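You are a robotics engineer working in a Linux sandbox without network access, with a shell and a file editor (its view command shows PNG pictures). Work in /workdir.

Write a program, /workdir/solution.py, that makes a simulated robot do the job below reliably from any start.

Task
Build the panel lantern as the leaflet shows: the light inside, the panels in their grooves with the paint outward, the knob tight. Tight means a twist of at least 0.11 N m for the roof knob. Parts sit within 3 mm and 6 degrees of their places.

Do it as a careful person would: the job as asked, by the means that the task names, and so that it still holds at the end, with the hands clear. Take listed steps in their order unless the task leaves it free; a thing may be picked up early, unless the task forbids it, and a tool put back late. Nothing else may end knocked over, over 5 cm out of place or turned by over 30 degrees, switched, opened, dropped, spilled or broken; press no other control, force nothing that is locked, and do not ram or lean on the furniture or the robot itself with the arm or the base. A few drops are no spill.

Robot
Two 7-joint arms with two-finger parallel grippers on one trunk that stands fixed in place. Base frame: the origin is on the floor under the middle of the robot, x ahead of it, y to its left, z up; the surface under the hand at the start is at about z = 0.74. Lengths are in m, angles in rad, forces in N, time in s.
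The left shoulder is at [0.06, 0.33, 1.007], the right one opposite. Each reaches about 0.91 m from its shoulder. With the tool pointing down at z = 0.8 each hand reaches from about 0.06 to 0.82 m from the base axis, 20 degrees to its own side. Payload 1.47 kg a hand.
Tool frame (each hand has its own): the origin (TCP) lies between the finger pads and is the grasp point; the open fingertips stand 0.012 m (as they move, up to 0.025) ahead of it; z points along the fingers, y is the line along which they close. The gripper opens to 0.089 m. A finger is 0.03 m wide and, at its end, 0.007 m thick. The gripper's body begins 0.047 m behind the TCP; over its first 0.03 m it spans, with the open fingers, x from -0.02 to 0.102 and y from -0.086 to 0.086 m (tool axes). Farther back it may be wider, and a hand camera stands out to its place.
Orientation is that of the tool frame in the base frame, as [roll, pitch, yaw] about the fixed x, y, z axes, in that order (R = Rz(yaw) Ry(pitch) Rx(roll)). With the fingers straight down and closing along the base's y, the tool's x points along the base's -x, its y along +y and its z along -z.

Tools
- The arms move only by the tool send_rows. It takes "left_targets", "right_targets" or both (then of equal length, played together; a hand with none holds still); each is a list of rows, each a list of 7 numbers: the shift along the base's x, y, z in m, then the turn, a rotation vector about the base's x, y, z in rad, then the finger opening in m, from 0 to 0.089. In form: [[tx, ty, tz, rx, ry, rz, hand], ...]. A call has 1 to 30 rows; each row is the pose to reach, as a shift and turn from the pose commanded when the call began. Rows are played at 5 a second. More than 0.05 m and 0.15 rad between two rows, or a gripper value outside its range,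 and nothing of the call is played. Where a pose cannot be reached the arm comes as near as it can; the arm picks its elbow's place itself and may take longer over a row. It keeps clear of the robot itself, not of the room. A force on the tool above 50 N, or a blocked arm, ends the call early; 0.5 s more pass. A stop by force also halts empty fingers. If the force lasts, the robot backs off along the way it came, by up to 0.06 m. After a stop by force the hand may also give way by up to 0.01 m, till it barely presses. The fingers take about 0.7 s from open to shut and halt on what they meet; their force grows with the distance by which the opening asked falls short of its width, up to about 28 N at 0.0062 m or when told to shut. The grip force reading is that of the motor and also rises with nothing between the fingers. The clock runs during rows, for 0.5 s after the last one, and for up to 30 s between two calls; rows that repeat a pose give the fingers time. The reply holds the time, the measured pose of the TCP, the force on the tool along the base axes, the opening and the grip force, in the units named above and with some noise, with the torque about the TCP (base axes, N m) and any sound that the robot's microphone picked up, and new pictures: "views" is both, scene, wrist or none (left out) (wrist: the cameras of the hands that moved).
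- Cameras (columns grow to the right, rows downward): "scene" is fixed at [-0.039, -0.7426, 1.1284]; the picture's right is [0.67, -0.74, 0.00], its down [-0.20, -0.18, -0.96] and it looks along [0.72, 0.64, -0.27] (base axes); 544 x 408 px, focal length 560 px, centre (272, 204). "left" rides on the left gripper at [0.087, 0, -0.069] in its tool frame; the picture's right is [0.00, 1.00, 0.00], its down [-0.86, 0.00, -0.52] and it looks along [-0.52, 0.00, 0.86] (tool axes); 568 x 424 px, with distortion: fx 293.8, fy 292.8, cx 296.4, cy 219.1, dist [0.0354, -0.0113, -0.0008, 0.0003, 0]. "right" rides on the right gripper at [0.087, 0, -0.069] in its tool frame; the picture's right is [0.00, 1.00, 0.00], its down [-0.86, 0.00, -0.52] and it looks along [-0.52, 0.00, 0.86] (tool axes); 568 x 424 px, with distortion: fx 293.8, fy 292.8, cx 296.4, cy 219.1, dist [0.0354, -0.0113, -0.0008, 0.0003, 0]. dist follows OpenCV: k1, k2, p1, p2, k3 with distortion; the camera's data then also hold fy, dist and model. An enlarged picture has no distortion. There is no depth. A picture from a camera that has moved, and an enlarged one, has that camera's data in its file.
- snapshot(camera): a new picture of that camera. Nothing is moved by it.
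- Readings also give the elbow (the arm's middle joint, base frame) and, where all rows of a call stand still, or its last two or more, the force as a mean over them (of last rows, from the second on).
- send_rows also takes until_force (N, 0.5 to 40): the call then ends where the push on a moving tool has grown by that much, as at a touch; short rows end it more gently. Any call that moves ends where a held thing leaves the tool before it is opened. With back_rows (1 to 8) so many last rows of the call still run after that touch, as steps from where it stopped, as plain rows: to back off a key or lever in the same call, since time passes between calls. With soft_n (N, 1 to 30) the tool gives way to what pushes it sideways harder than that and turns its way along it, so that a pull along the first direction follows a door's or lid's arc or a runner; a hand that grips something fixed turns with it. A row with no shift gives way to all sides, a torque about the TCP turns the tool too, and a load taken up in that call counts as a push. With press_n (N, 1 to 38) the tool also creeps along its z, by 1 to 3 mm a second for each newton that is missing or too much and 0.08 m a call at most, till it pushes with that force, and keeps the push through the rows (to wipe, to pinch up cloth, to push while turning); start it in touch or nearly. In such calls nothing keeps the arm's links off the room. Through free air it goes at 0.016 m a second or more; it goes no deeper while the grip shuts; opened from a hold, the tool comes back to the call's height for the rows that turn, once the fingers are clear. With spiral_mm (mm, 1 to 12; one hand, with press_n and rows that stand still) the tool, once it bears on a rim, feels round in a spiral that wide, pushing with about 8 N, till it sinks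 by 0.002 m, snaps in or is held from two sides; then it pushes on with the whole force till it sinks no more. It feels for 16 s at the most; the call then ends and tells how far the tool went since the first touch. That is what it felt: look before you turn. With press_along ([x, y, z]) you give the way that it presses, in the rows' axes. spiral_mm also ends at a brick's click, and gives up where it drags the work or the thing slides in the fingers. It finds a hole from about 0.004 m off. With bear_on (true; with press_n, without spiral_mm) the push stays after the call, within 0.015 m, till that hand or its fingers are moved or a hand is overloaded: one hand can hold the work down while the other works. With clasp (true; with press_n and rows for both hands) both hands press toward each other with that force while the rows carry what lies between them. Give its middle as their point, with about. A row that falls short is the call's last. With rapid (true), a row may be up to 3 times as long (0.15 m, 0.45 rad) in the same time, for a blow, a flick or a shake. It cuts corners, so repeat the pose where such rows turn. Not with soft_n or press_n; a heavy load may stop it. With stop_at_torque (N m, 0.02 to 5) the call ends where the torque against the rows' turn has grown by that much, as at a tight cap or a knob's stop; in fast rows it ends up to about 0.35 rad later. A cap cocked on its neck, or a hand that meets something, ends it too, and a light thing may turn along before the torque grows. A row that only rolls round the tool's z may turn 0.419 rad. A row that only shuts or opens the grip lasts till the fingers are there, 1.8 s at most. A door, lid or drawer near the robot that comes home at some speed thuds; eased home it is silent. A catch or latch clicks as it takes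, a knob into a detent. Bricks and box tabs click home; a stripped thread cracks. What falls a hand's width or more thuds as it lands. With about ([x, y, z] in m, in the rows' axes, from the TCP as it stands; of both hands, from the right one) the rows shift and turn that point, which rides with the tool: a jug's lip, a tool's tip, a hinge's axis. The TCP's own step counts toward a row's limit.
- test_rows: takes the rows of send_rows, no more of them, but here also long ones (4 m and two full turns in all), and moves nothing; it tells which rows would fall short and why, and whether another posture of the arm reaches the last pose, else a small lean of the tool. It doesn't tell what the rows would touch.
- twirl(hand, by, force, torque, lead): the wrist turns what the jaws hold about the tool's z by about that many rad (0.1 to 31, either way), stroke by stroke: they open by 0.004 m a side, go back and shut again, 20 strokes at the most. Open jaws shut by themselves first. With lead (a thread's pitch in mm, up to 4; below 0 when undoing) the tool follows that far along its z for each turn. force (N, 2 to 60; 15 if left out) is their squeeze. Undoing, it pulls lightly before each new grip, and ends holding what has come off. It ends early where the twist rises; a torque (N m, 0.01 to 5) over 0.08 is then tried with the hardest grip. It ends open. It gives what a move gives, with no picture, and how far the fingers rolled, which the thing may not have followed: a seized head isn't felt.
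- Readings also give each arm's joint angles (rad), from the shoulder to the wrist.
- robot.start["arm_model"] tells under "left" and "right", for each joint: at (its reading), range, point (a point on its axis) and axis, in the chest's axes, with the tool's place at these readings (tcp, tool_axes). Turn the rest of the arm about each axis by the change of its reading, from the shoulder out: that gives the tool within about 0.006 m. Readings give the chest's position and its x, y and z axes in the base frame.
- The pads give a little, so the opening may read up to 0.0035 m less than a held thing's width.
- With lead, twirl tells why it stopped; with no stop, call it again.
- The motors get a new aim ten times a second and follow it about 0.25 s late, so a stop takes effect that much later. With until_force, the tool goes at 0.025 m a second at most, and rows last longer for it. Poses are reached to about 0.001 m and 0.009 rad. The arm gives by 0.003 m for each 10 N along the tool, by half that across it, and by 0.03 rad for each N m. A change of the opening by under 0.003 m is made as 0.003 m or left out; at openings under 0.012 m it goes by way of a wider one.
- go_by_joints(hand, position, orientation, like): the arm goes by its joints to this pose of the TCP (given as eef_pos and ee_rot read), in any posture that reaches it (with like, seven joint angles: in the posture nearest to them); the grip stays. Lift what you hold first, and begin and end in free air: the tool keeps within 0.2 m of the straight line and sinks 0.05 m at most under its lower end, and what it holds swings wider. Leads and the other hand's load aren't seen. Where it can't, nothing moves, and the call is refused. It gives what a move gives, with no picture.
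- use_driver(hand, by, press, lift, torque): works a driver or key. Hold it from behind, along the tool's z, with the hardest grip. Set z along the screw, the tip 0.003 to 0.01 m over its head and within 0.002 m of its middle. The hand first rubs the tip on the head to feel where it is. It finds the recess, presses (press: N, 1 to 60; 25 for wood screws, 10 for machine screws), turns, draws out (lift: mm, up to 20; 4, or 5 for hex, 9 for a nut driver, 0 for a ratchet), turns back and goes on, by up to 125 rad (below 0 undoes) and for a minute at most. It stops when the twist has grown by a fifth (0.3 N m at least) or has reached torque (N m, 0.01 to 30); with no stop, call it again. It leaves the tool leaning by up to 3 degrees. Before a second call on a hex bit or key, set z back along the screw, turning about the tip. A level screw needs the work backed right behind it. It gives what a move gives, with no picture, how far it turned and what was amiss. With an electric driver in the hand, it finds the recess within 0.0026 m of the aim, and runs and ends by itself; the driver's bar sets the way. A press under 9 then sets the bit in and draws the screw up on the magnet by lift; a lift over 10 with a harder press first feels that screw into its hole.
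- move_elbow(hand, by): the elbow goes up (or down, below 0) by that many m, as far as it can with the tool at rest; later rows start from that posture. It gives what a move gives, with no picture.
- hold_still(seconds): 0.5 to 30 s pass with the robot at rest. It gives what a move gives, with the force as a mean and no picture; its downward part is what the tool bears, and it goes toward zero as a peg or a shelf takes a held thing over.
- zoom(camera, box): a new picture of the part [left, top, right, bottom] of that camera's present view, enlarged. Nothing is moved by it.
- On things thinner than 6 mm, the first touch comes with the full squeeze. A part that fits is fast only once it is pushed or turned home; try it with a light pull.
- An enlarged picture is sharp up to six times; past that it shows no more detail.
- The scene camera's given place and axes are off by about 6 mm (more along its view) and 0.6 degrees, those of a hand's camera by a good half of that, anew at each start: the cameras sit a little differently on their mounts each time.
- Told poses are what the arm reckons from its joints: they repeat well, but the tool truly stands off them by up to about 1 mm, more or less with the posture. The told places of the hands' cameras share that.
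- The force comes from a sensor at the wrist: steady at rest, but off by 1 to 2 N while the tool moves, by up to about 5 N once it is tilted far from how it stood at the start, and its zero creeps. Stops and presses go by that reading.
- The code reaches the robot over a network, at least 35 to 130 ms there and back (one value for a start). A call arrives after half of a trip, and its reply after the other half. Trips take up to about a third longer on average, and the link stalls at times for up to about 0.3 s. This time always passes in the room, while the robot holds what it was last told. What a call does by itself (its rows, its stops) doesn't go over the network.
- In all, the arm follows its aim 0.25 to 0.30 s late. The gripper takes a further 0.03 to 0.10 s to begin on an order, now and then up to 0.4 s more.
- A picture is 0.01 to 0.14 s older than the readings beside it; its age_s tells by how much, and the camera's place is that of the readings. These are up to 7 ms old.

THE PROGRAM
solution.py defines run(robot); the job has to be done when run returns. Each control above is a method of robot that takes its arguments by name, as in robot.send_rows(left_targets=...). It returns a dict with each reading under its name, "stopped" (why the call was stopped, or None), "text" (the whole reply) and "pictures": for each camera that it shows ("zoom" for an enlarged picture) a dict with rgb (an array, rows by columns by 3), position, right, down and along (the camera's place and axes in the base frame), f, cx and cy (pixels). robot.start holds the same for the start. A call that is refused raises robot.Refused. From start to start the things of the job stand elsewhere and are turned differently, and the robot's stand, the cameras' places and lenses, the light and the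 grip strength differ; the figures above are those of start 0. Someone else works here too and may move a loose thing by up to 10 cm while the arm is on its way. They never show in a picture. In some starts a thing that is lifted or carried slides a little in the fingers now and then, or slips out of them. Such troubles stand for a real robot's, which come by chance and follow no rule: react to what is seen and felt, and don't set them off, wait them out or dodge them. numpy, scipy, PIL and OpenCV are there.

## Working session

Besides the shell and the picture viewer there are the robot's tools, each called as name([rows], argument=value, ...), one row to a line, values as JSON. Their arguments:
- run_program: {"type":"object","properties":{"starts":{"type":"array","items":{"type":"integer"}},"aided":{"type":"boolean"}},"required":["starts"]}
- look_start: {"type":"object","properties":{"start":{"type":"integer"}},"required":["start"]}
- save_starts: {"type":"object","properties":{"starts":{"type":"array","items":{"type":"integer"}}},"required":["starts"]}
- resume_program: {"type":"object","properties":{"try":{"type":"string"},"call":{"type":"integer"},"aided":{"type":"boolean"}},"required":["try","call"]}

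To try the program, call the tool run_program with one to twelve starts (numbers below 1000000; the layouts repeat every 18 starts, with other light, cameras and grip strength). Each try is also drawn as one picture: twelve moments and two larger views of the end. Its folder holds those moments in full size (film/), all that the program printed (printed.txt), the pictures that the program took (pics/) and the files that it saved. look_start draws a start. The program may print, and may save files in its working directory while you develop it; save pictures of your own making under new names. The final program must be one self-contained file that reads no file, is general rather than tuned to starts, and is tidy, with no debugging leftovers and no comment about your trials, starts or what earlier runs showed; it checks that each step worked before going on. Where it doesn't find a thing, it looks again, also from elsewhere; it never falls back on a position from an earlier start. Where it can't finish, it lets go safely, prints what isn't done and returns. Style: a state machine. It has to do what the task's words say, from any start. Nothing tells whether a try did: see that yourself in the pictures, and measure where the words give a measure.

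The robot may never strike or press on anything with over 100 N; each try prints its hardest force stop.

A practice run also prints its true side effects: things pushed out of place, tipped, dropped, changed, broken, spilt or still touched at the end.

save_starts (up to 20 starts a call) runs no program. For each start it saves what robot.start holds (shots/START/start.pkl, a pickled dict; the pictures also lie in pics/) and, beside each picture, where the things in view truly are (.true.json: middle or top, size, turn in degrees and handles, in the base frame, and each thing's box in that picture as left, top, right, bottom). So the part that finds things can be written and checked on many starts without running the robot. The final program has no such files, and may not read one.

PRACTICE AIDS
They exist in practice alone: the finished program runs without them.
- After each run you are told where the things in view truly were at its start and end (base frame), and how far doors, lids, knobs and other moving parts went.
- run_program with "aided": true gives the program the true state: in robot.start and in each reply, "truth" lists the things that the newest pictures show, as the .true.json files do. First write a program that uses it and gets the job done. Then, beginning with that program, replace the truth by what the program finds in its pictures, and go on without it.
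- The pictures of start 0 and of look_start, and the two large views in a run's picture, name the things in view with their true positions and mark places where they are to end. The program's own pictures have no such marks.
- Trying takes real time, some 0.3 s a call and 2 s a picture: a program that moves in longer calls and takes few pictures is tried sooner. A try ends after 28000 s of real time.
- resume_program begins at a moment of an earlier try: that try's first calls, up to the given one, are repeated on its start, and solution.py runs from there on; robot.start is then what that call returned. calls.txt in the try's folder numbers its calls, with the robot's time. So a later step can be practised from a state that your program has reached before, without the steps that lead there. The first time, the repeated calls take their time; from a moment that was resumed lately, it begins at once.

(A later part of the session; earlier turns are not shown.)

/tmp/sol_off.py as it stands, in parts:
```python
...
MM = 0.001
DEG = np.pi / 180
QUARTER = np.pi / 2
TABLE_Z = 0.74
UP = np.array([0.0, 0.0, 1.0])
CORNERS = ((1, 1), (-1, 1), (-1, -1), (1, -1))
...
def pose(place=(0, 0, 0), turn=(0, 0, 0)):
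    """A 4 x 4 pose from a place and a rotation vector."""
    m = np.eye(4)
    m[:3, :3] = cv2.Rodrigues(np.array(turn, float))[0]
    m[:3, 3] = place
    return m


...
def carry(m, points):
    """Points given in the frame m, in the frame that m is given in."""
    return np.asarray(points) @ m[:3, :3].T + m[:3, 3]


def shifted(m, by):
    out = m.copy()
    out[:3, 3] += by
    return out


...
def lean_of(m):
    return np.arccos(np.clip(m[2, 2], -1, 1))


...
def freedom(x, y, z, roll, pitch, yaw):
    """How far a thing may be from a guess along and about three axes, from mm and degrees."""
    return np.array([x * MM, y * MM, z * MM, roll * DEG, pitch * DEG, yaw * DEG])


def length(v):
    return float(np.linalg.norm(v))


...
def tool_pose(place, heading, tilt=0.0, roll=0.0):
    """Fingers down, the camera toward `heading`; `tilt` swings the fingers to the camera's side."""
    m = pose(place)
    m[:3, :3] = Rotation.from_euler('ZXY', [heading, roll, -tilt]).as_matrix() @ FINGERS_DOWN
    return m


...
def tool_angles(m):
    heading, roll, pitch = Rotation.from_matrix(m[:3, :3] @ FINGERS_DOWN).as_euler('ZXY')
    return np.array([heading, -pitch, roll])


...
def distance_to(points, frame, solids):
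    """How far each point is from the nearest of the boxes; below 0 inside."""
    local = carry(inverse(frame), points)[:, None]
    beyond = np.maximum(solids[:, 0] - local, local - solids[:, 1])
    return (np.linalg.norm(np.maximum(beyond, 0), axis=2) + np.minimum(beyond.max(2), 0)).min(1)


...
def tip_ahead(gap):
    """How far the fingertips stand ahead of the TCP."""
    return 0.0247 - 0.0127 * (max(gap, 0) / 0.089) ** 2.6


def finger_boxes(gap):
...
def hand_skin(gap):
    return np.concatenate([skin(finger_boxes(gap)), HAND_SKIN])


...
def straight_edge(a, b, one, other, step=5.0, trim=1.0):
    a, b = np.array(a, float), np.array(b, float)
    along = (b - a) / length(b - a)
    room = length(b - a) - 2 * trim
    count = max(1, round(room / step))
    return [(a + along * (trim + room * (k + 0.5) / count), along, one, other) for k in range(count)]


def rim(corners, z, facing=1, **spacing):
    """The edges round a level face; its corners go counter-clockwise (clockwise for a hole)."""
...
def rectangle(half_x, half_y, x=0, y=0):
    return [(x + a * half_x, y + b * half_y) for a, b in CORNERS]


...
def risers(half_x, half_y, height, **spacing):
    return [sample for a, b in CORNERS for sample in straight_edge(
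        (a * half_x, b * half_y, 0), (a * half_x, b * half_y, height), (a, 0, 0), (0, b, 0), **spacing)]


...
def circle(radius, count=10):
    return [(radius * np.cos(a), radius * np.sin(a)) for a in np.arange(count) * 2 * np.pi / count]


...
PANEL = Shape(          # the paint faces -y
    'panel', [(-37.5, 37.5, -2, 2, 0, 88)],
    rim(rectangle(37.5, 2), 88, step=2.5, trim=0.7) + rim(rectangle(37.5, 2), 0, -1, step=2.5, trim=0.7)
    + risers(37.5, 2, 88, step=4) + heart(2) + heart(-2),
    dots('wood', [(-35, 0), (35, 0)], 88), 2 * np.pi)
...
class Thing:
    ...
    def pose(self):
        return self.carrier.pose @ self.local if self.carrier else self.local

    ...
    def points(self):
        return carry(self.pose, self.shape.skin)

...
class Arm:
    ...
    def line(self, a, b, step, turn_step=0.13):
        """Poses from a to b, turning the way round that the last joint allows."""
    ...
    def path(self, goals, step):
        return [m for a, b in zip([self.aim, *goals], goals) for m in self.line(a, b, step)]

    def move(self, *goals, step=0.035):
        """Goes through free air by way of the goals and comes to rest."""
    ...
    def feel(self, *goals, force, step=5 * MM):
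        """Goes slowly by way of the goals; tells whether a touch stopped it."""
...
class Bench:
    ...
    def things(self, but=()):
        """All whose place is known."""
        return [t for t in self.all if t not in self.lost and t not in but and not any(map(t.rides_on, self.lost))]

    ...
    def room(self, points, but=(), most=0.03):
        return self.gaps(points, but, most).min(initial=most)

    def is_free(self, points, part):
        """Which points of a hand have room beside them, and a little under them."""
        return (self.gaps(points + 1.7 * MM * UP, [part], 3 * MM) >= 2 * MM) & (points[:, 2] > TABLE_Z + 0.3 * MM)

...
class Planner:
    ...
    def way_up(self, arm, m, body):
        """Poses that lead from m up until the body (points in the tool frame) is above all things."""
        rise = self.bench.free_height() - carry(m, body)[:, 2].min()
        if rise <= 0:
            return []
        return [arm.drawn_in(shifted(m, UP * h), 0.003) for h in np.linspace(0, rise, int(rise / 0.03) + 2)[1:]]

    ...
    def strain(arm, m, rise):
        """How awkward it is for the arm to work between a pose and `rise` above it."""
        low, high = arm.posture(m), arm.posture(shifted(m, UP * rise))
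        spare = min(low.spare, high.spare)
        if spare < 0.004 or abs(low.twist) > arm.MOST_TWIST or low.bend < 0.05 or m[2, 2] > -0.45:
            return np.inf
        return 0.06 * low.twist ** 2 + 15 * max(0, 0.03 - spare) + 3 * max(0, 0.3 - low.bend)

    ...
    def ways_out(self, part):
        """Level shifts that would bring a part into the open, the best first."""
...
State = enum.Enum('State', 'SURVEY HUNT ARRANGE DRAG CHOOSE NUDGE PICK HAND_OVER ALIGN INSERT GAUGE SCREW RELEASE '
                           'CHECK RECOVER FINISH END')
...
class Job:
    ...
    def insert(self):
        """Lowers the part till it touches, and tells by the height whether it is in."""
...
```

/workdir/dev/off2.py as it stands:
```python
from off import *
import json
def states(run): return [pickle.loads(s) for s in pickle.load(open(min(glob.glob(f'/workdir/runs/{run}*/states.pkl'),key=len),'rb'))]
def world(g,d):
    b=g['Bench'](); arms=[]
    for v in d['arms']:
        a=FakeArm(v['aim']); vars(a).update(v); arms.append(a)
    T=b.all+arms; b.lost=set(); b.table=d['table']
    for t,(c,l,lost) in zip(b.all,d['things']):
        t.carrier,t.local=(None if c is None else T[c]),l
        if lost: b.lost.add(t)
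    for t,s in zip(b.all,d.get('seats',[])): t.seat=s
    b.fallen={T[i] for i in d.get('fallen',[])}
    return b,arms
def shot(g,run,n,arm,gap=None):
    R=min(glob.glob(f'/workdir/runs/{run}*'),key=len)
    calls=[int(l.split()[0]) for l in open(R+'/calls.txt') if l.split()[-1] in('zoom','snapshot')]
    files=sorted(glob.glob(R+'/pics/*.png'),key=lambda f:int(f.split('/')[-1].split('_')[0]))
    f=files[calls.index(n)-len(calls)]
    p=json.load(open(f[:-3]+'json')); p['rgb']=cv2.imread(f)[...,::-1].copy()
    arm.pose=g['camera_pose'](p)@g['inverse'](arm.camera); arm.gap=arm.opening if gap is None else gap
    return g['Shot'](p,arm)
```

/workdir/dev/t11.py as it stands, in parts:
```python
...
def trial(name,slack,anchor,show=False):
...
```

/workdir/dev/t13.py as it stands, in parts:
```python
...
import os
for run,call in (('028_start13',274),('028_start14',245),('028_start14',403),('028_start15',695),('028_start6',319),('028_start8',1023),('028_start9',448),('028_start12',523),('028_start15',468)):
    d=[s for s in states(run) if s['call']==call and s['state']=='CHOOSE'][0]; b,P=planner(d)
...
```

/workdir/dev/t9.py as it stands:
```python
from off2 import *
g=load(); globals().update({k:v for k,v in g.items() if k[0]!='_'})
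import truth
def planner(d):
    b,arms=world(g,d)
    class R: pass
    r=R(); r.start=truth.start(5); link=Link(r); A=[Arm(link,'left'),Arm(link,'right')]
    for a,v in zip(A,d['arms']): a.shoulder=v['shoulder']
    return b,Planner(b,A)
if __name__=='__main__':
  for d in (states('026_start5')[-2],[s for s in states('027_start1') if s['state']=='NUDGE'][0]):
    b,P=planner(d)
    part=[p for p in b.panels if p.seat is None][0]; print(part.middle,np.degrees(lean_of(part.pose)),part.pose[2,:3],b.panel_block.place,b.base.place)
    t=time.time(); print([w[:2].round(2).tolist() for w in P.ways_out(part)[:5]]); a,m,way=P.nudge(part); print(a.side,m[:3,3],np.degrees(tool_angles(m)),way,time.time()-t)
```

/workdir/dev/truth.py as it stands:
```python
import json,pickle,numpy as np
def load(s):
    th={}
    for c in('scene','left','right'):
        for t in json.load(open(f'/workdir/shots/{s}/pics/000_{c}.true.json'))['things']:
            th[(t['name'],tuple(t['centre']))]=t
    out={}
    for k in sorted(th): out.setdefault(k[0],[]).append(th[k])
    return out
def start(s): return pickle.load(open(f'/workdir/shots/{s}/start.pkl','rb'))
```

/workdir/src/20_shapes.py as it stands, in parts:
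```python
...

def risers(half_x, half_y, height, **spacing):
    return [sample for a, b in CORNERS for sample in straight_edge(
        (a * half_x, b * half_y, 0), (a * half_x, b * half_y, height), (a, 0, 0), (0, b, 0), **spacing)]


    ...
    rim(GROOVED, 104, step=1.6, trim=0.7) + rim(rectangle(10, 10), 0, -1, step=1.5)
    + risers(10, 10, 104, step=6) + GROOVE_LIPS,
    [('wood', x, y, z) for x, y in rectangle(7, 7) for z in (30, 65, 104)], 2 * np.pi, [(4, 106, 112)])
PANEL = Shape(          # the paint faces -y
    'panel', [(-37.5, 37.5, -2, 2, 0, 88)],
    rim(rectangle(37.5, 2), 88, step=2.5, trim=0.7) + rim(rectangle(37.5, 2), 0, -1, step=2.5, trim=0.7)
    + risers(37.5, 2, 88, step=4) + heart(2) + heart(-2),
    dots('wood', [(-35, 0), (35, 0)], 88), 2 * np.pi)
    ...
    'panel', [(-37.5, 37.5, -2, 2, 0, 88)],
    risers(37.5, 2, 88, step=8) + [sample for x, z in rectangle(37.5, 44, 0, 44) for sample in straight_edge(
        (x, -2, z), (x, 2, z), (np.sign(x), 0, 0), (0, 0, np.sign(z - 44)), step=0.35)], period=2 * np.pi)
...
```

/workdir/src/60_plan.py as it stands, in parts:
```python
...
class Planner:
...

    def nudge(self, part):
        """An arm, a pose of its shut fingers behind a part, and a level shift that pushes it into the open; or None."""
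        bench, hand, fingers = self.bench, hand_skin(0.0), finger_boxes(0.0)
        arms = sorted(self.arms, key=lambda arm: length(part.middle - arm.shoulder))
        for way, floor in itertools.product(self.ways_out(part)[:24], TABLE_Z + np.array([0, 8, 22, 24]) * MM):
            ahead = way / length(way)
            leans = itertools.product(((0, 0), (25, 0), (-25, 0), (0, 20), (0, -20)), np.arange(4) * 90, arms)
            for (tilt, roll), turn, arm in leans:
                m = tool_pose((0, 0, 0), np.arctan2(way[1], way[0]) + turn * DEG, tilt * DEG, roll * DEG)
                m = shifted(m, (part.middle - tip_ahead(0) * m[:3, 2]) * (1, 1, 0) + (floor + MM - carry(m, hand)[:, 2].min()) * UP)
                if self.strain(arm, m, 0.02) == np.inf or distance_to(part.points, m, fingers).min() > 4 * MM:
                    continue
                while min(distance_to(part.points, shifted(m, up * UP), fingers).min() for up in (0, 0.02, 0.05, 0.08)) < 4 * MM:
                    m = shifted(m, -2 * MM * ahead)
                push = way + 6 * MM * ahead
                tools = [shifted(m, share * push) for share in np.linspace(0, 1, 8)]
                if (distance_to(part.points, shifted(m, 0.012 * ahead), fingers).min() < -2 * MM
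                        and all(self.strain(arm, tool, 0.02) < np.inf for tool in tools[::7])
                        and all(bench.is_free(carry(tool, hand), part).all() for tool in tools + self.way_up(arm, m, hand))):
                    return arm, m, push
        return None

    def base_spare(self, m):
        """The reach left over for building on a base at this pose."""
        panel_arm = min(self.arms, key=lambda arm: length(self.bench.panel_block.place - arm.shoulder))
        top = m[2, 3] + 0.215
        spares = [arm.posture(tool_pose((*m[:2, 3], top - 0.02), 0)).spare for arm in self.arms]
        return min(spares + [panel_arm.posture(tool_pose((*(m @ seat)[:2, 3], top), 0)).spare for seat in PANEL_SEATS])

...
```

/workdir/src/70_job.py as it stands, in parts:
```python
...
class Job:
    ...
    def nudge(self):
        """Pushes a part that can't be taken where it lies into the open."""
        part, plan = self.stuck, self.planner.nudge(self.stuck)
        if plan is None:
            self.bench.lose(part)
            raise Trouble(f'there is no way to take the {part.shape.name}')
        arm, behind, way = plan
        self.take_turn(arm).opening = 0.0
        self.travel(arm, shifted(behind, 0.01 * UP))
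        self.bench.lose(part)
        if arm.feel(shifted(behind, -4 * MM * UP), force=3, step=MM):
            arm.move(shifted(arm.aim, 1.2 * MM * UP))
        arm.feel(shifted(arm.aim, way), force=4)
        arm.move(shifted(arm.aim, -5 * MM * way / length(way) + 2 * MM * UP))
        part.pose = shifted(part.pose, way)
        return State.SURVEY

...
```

View /tmp/m.png

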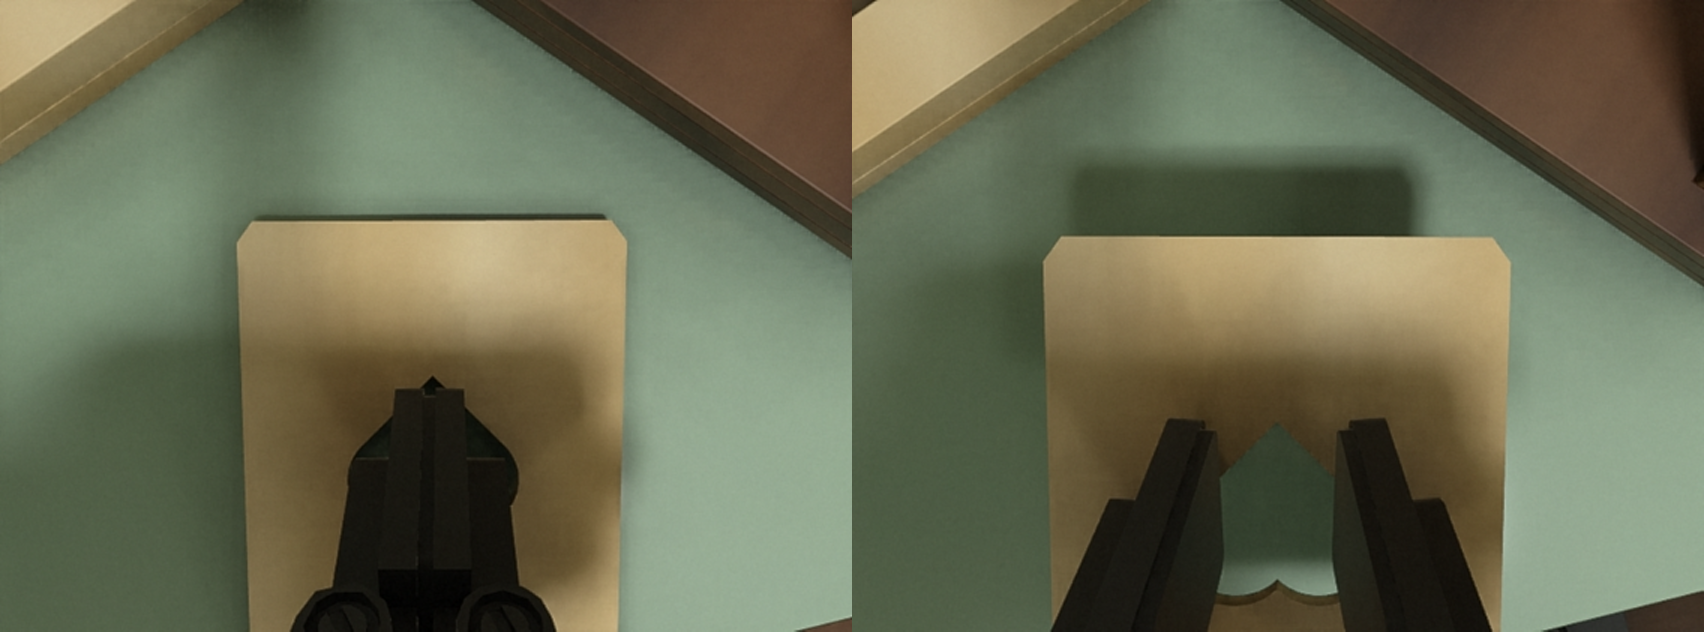

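```bash
cd /workdir; cat > dev/e13.py <<'E'
import sys; sys.path.insert(0,'dev'); from ed import *
sub(S,"""def risers(half_x, half_y, height, **spacing):
    return [sample for a, b in CORNERS for sample in straight_edge(
        (a * half_x, b * half_y, 0), (a * half_x, b * half_y, height)""","""def risers(half_x, half_y, low, high, **spacing):
    return [sample for a, b in CORNERS for sample in straight_edge(
        (a * half_x, b * half_y, low), (a * half_x, b * half_y, high)""")
sub(S,"risers(10, 10, 104, step=6)","risers(10, 10, 0, 104, step=6)")
sub(S,"# the paint faces -y","# the paint faces -y; the lower corners are cut off")
sub(S,"rim(rectangle(37.5, 2), 0, -1, step=2.5, trim=0.7)\n    + risers(37.5, 2, 88, step=4)","rim(rectangle(35, 2), 0, -1, step=2.5, trim=0.7)\n    + risers(37.5, 2, 4, 88, step=4)")
sub(S,"risers(37.5, 2, 88, step=8) + [sample for x, z in rectangle(37.5, 44, 0, 44)","risers(37.5, 2, 4, 88, step=8) + [sample for x, z in rectangle(37.5, 42, 0, 46)")
cut(P,"    def nudge(self, part):","    def base_spare",'''    def hooks(self, part, heading):
        """Poses of the shut fingers with one corner in a panel's heart, leaning so as to draw it toward the heading."""
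        heart = carry(part.pose, (0, 0, 47 * MM))
        floor = TABLE_Z + 22 * MM * (self.bench.room([heart - 8 * MM * UP], [part]) < -2 * MM)
        for turn, lean, side in itertools.product((0, 40, -40, 80, -80), (25, 40), (0, 1)):
            m = tool_pose((0, 0, 0), heading + (turn + 180 * side) * DEG, (2 * side - 1) * lean * DEG)
            corner = carry(m, ((15 - 30 * side) * MM, 0, tip_ahead(0))) + 5 * MM * m[:3, 2] * (1, 1, 0)
            if abs(part.pose[2, 1]) > 0.75 and abs(part.pose[:3, 1] @ m[:3, 2]) < 0.98:
                yield shifted(m, (*heart[:2], max(floor + MM, heart[2] - 5 * MM)) - corner)

    def pushes(self, part, heading):
        """Poses of the shut fingers just behind a part that is to go toward the heading."""
        ahead, fingers = np.array([np.cos(heading), np.sin(heading), 0]), finger_boxes(0.0)
        leans = ((0, 0), (25, 0), (-25, 0), (0, 20), (0, -20))
        for floor, (tilt, roll), turn in itertools.product(TABLE_Z + np.array([1, 9, 23, 25]) * MM, leans, range(4)):
            m = tool_pose((0, 0, 0), heading + turn * QUARTER, tilt * DEG, roll * DEG)
            m = shifted(m, (part.middle - tip_ahead(0) * m[:3, 2]) * (1, 1, 0) + (floor - carry(m, hand_skin(0.0))[:, 2].min()) * UP)
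            if distance_to(part.points, m, fingers).min() < 4 * MM:
                while min(distance_to(part.points, shifted(m, up * UP), fingers).min() for up in (0, 0.02, 0.05, 0.08)) < 4 * MM:
                    m = shifted(m, -2 * MM * ahead)
                if distance_to(part.points, shifted(m, 0.012 * ahead), fingers).min() < -2 * MM:
                    yield m

    def nudge(self, part):
        """An arm, a pose of its shut fingers at a part, and a level shift that brings the part into the open; or None."""
        hand, arms = hand_skin(0.0), sorted(self.arms, key=lambda arm: length(part.middle - arm.shoulder))
        for way in self.ways_out(part)[:24]:
            heading, way = np.arctan2(way[1], way[0]), way * (1 + 6 * MM / length(way))
            poses = itertools.chain(self.hooks(part, heading) if part.shape is PANEL else (), self.pushes(part, heading))
            for m, arm in ((m, arm) for m in poses for arm in arms):
                tools = [shifted(m, share * way) for share in np.linspace(0, 1, 8)]
                if (all(self.strain(arm, tool, 0.02) < np.inf for tool in tools[::7])
                        and all(self.bench.is_free(carry(tool, hand), part).all() for tool in tools + self.way_up(arm, m, hand))):
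                    return arm, m, way
        return None

''')
sub(J,'"""Pushes a part that can\'t be taken where it lies into the open."""','"""Slides a part that can\'t be taken where it lies into the open, feeling for the ground on the way."""')
cut(J,"        if arm.feel(shifted(behind, -4 * MM * UP), force=3, step=MM):","        arm.move(shifted(arm.aim, -5 * MM * way","""        for _ in range(3):
            if arm.feel(shifted(arm.aim, -14 * MM * UP), force=3, step=MM):
                arm.move(shifted(arm.aim, 0.8 * MM * UP))
            if arm.feel(shifted(arm.aim, way / 3), force=4):
                break
""")
sub(J,"        part.pose = shifted(part.pose, way)\n        return State.SURVEY","        part.pose = shifted(part.pose, (arm.aim - start)[:3, 3] * (1, 1, 0))\n        return State.SURVEY")
sub(J,"arm, behind, way = plan","arm, start, way = plan")
sub(J,"shifted(behind, 0.01 * UP)","shifted(start, 0.01 * UP)")
E
python3 dev/e13.py; cat > dev/t14.py <<'E'
from t9 import *
ims=[]
for run,call in (('028_start13',274),('028_start14',245),('028_start14',403),('028_start15',695),('028_start6',319),('028_start8',1023),('028_start9',448),('028_start8',1053)):
    d=[s for s in states(run) if s['call']==call and s['state']=='CHOOSE'][0]; b,P=planner(d)
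    part=[p for p in b.panels if p.carrier is None and p not in b.lost and lean_of(p.pose)>10*DEG][-1]
    part.pose=shifted(part.pose,max(0,TABLE_Z-part.points[:,2].min())*UP)
    t=time.time(); W=P.ways_out(part); r=P.nudge(part); t=time.time()-t
    im=np.full((460,500,3),255,np.uint8); px=lambda p:np.c_[(0.3-p[:,1])*1000,(0.85-p[:,0])*1000].astype(np.int32)
    cv2.polylines(im,[px(b.table.reshape(-1,2))],True,(0,160,0))
    for th in b.things():
        if th is b.leaflet: pts=th.points[th.points[:,2]<0.77]
        else: pts=th.points
        cv2.polylines(im,[cv2.convexHull(px(pts))],True,(0,0,255) if th is part else (0,0,0))
    hi=part.points[part.points[:,2].argmax()]; cv2.circle(im,tuple(px(hi[None])[0].tolist()),4,(0,0,255))
    for w in W[:6]: cv2.line(im,*map(tuple,px(np.array([part.middle,part.middle+w])).tolist()),(200,200,0))
    if r:
        a,m,w=r; cv2.arrowedLine(im,*map(tuple,px(np.array([part.middle,part.middle+w])).tolist()),(255,0,0),2)
        cv2.line(im,*map(tuple,px(carry(m,[(0,0,.025),(0,0,-.1)])).tolist()),(255,0,255),2)
    cv2.putText(im,'%s %d'%(run[4:],call),(5,20),0,.6,(0,0,0)); ims.append(im)
    print(run,call,len(W),r and (a.side,np.degrees(tool_angles(m)).round(),(w*1000).round(),'%.0f mm from heart'%(1000*length(carry(m,(0,0,.0247))-part.middle))),'%.1fs'%t)
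cv2.imwrite('/tmp/m.png',np.vstack([np.hstack(ims[:4]),np.hstack(ims[4:])]))
E
cd dev; python3 t14.py; python3 - <<'E'
from t11 import *
trial('old',freedom(2,1.5,.3,.5,.7,.5),0)
trial('cur',freedom(.5,1.5,1.3,.5,.7,.5),0,1)
trial('mid',freedom(.8,1.5,.8,.5,.5,.5),0)
trial('tight',freedom(.3,1.5,1.3,.5,.4,.5),0)
E
```

```text
028_start13 274 14 ('right', array([-67., -25.,   0.]), array([ 37., -89.,   0.]), '9 mm from heart') 1.7s
028_start14 245 8 ('right', array([158., -25.,   0.]), array([-33.,  14.,   0.]), '14 mm from heart') 2.0s
028_start14 403 7 ('right', array([162., -25.,  -0.]), array([-33., -14.,   0.]), '15 mm from heart') 1.8s
028_start15 695 40 ('left', array([112., -25.,   0.]), array([-14.,  33.,   0.]), '13 mm from heart') 1.8s
028_start6 319 10 None 47.7s
028_start8 1023 11 ('left', array([ 85., -25.,   0.]), array([25., 25.,  0.]), '14 mm from heart') 4.8s
028_start9 448 15 ('left', array([ 80., -25.,   0.]), array([36.,  0.,  0.]), '13 mm from heart') 1.6s
old 30 x mean 0.42 sd 1.52 max 4.4; z mean 0.40 sd 3.29 max 13.3; share min 0.55
   028_start10 406 1.00 -0.4 -2.5 | 0.92 0.0 -1.8 | 0.96 0.2 -1.9 | 0.92 0.7 -2.2 | 0.96 0.6 -2.1
   028_start12 462 0.97 -0.3 -5.9 | 0.97 0.0 -5.0 | 0.97 0.5 -5.2 | 0.97 0.8 -5.7 | 0.97 0.4 -3.8
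   028_start12 625 0.39 -3.7 -0.6
   028_start13 768 0.97 -1.3 -2.1 | 1.00 -1.5 -2.3 | 0.96 -0.9 -2.1 | 0.92 -1.5 -1.9
   028_start6 224 0.93 -2.5 -1.4 | 0.95 -2.3 -1.3 | 1.00 -2.0 -0.8 | 1.00 -2.3 -1.0 | 1.00 -1.5 -0.9
cur 30 x mean -0.19 sd 0.85 max 3.7; z mean -0.44 sd 0.90 max 3.8; share min 0.39
mid 30 x mean -0.12 sd 0.82 max 3.7; z mean -0.31 sd 0.88 max 4.3; share min 0.39
tight 30 x mean -0.22 sd 0.90 max 3.7; z mean -0.48 sd 0.98 max 3.7; share min 0.37Traceback (most recent call last):
  File "/workdir/dev/t14.py", line 4, in <module>
    d=[s for s in states(run) if s['call']==call and s['state']=='CHOOSE'][0]; b,P=planner(d)
      ~~~~~~~~~~~~~~~~~~~~~~~~~~~~~~~~~~~~~~~~~~~~~~~~~~~~~~~~~~~~~~~~~~~~^^^
IndexError: list index out of range
```

View /tmp/m.png

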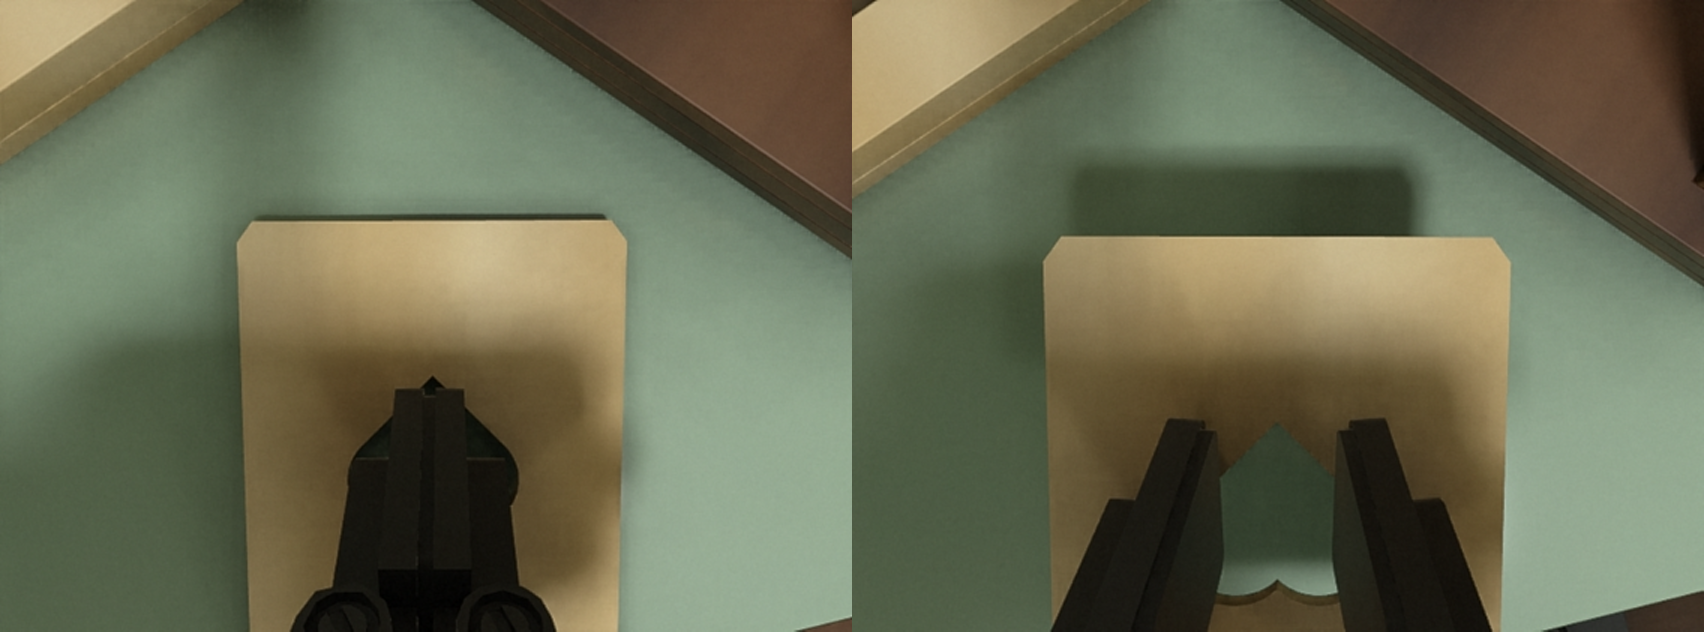

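```bash
cd /workdir && ls && wc -l src/* && cat build.py && ls runs | tail -30
```

```text
build.py
dev
ev.py
lg.py
mont.py
pics
runs
shots
solution.py
src
start0
tr.py
   187 src/10_geometry.py
   248 src/20_shapes.py
   274 src/30_vision.py
    96 src/35_stereo.py
   209 src/40_arm.py
   138 src/50_bench.py
   302 src/60_plan.py
   622 src/70_job.py
  2076 total
"""build.py final | dev [RUN CALL [STATE]] [+extra.py]"""
import sys,glob,pickle,base64
src=''.join(open(f).read() for f in sorted(glob.glob('/workdir/src/*.py')))
args=[a for a in sys.argv[1:] if a[0]!='+']
if args[0]=='dev':
    src+=open('/workdir/dev/debug.py').read()
    if len(args)>1:
        S=[s for s in pickle.load(open(f'/workdir/runs/{args[1]}/states.pkl','rb')) if pickle.loads(s)['call']==int(args[2]) and (len(args)<4 or pickle.loads(s)['state']==args[3])]
        print([pickle.loads(s)['state'] for s in S])
        src=src.replace('RESUME=None','RESUME=%r'%base64.b64encode(S[0]).decode())
    for a in sys.argv[1:]:
        if a[0]=='+': src+='\n'+open(a[1:]).read()
compile(src,'s','exec'); open('/workdir/solution.py','w').write(src)
024_start0
025_start0
026_start4
026_start5
027_start0
027_start1
027_start10
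027_start11
027_start2
027_start3
027_start4
027_start5
027_start6
027_start7
027_start8
027_start9
028_start10
028_start11
028_start12
028_start13
028_start14
028_start15
028_start16
028_start17
028_start6
028_start7
028_start8
028_start9
029_start17
030_start17
```

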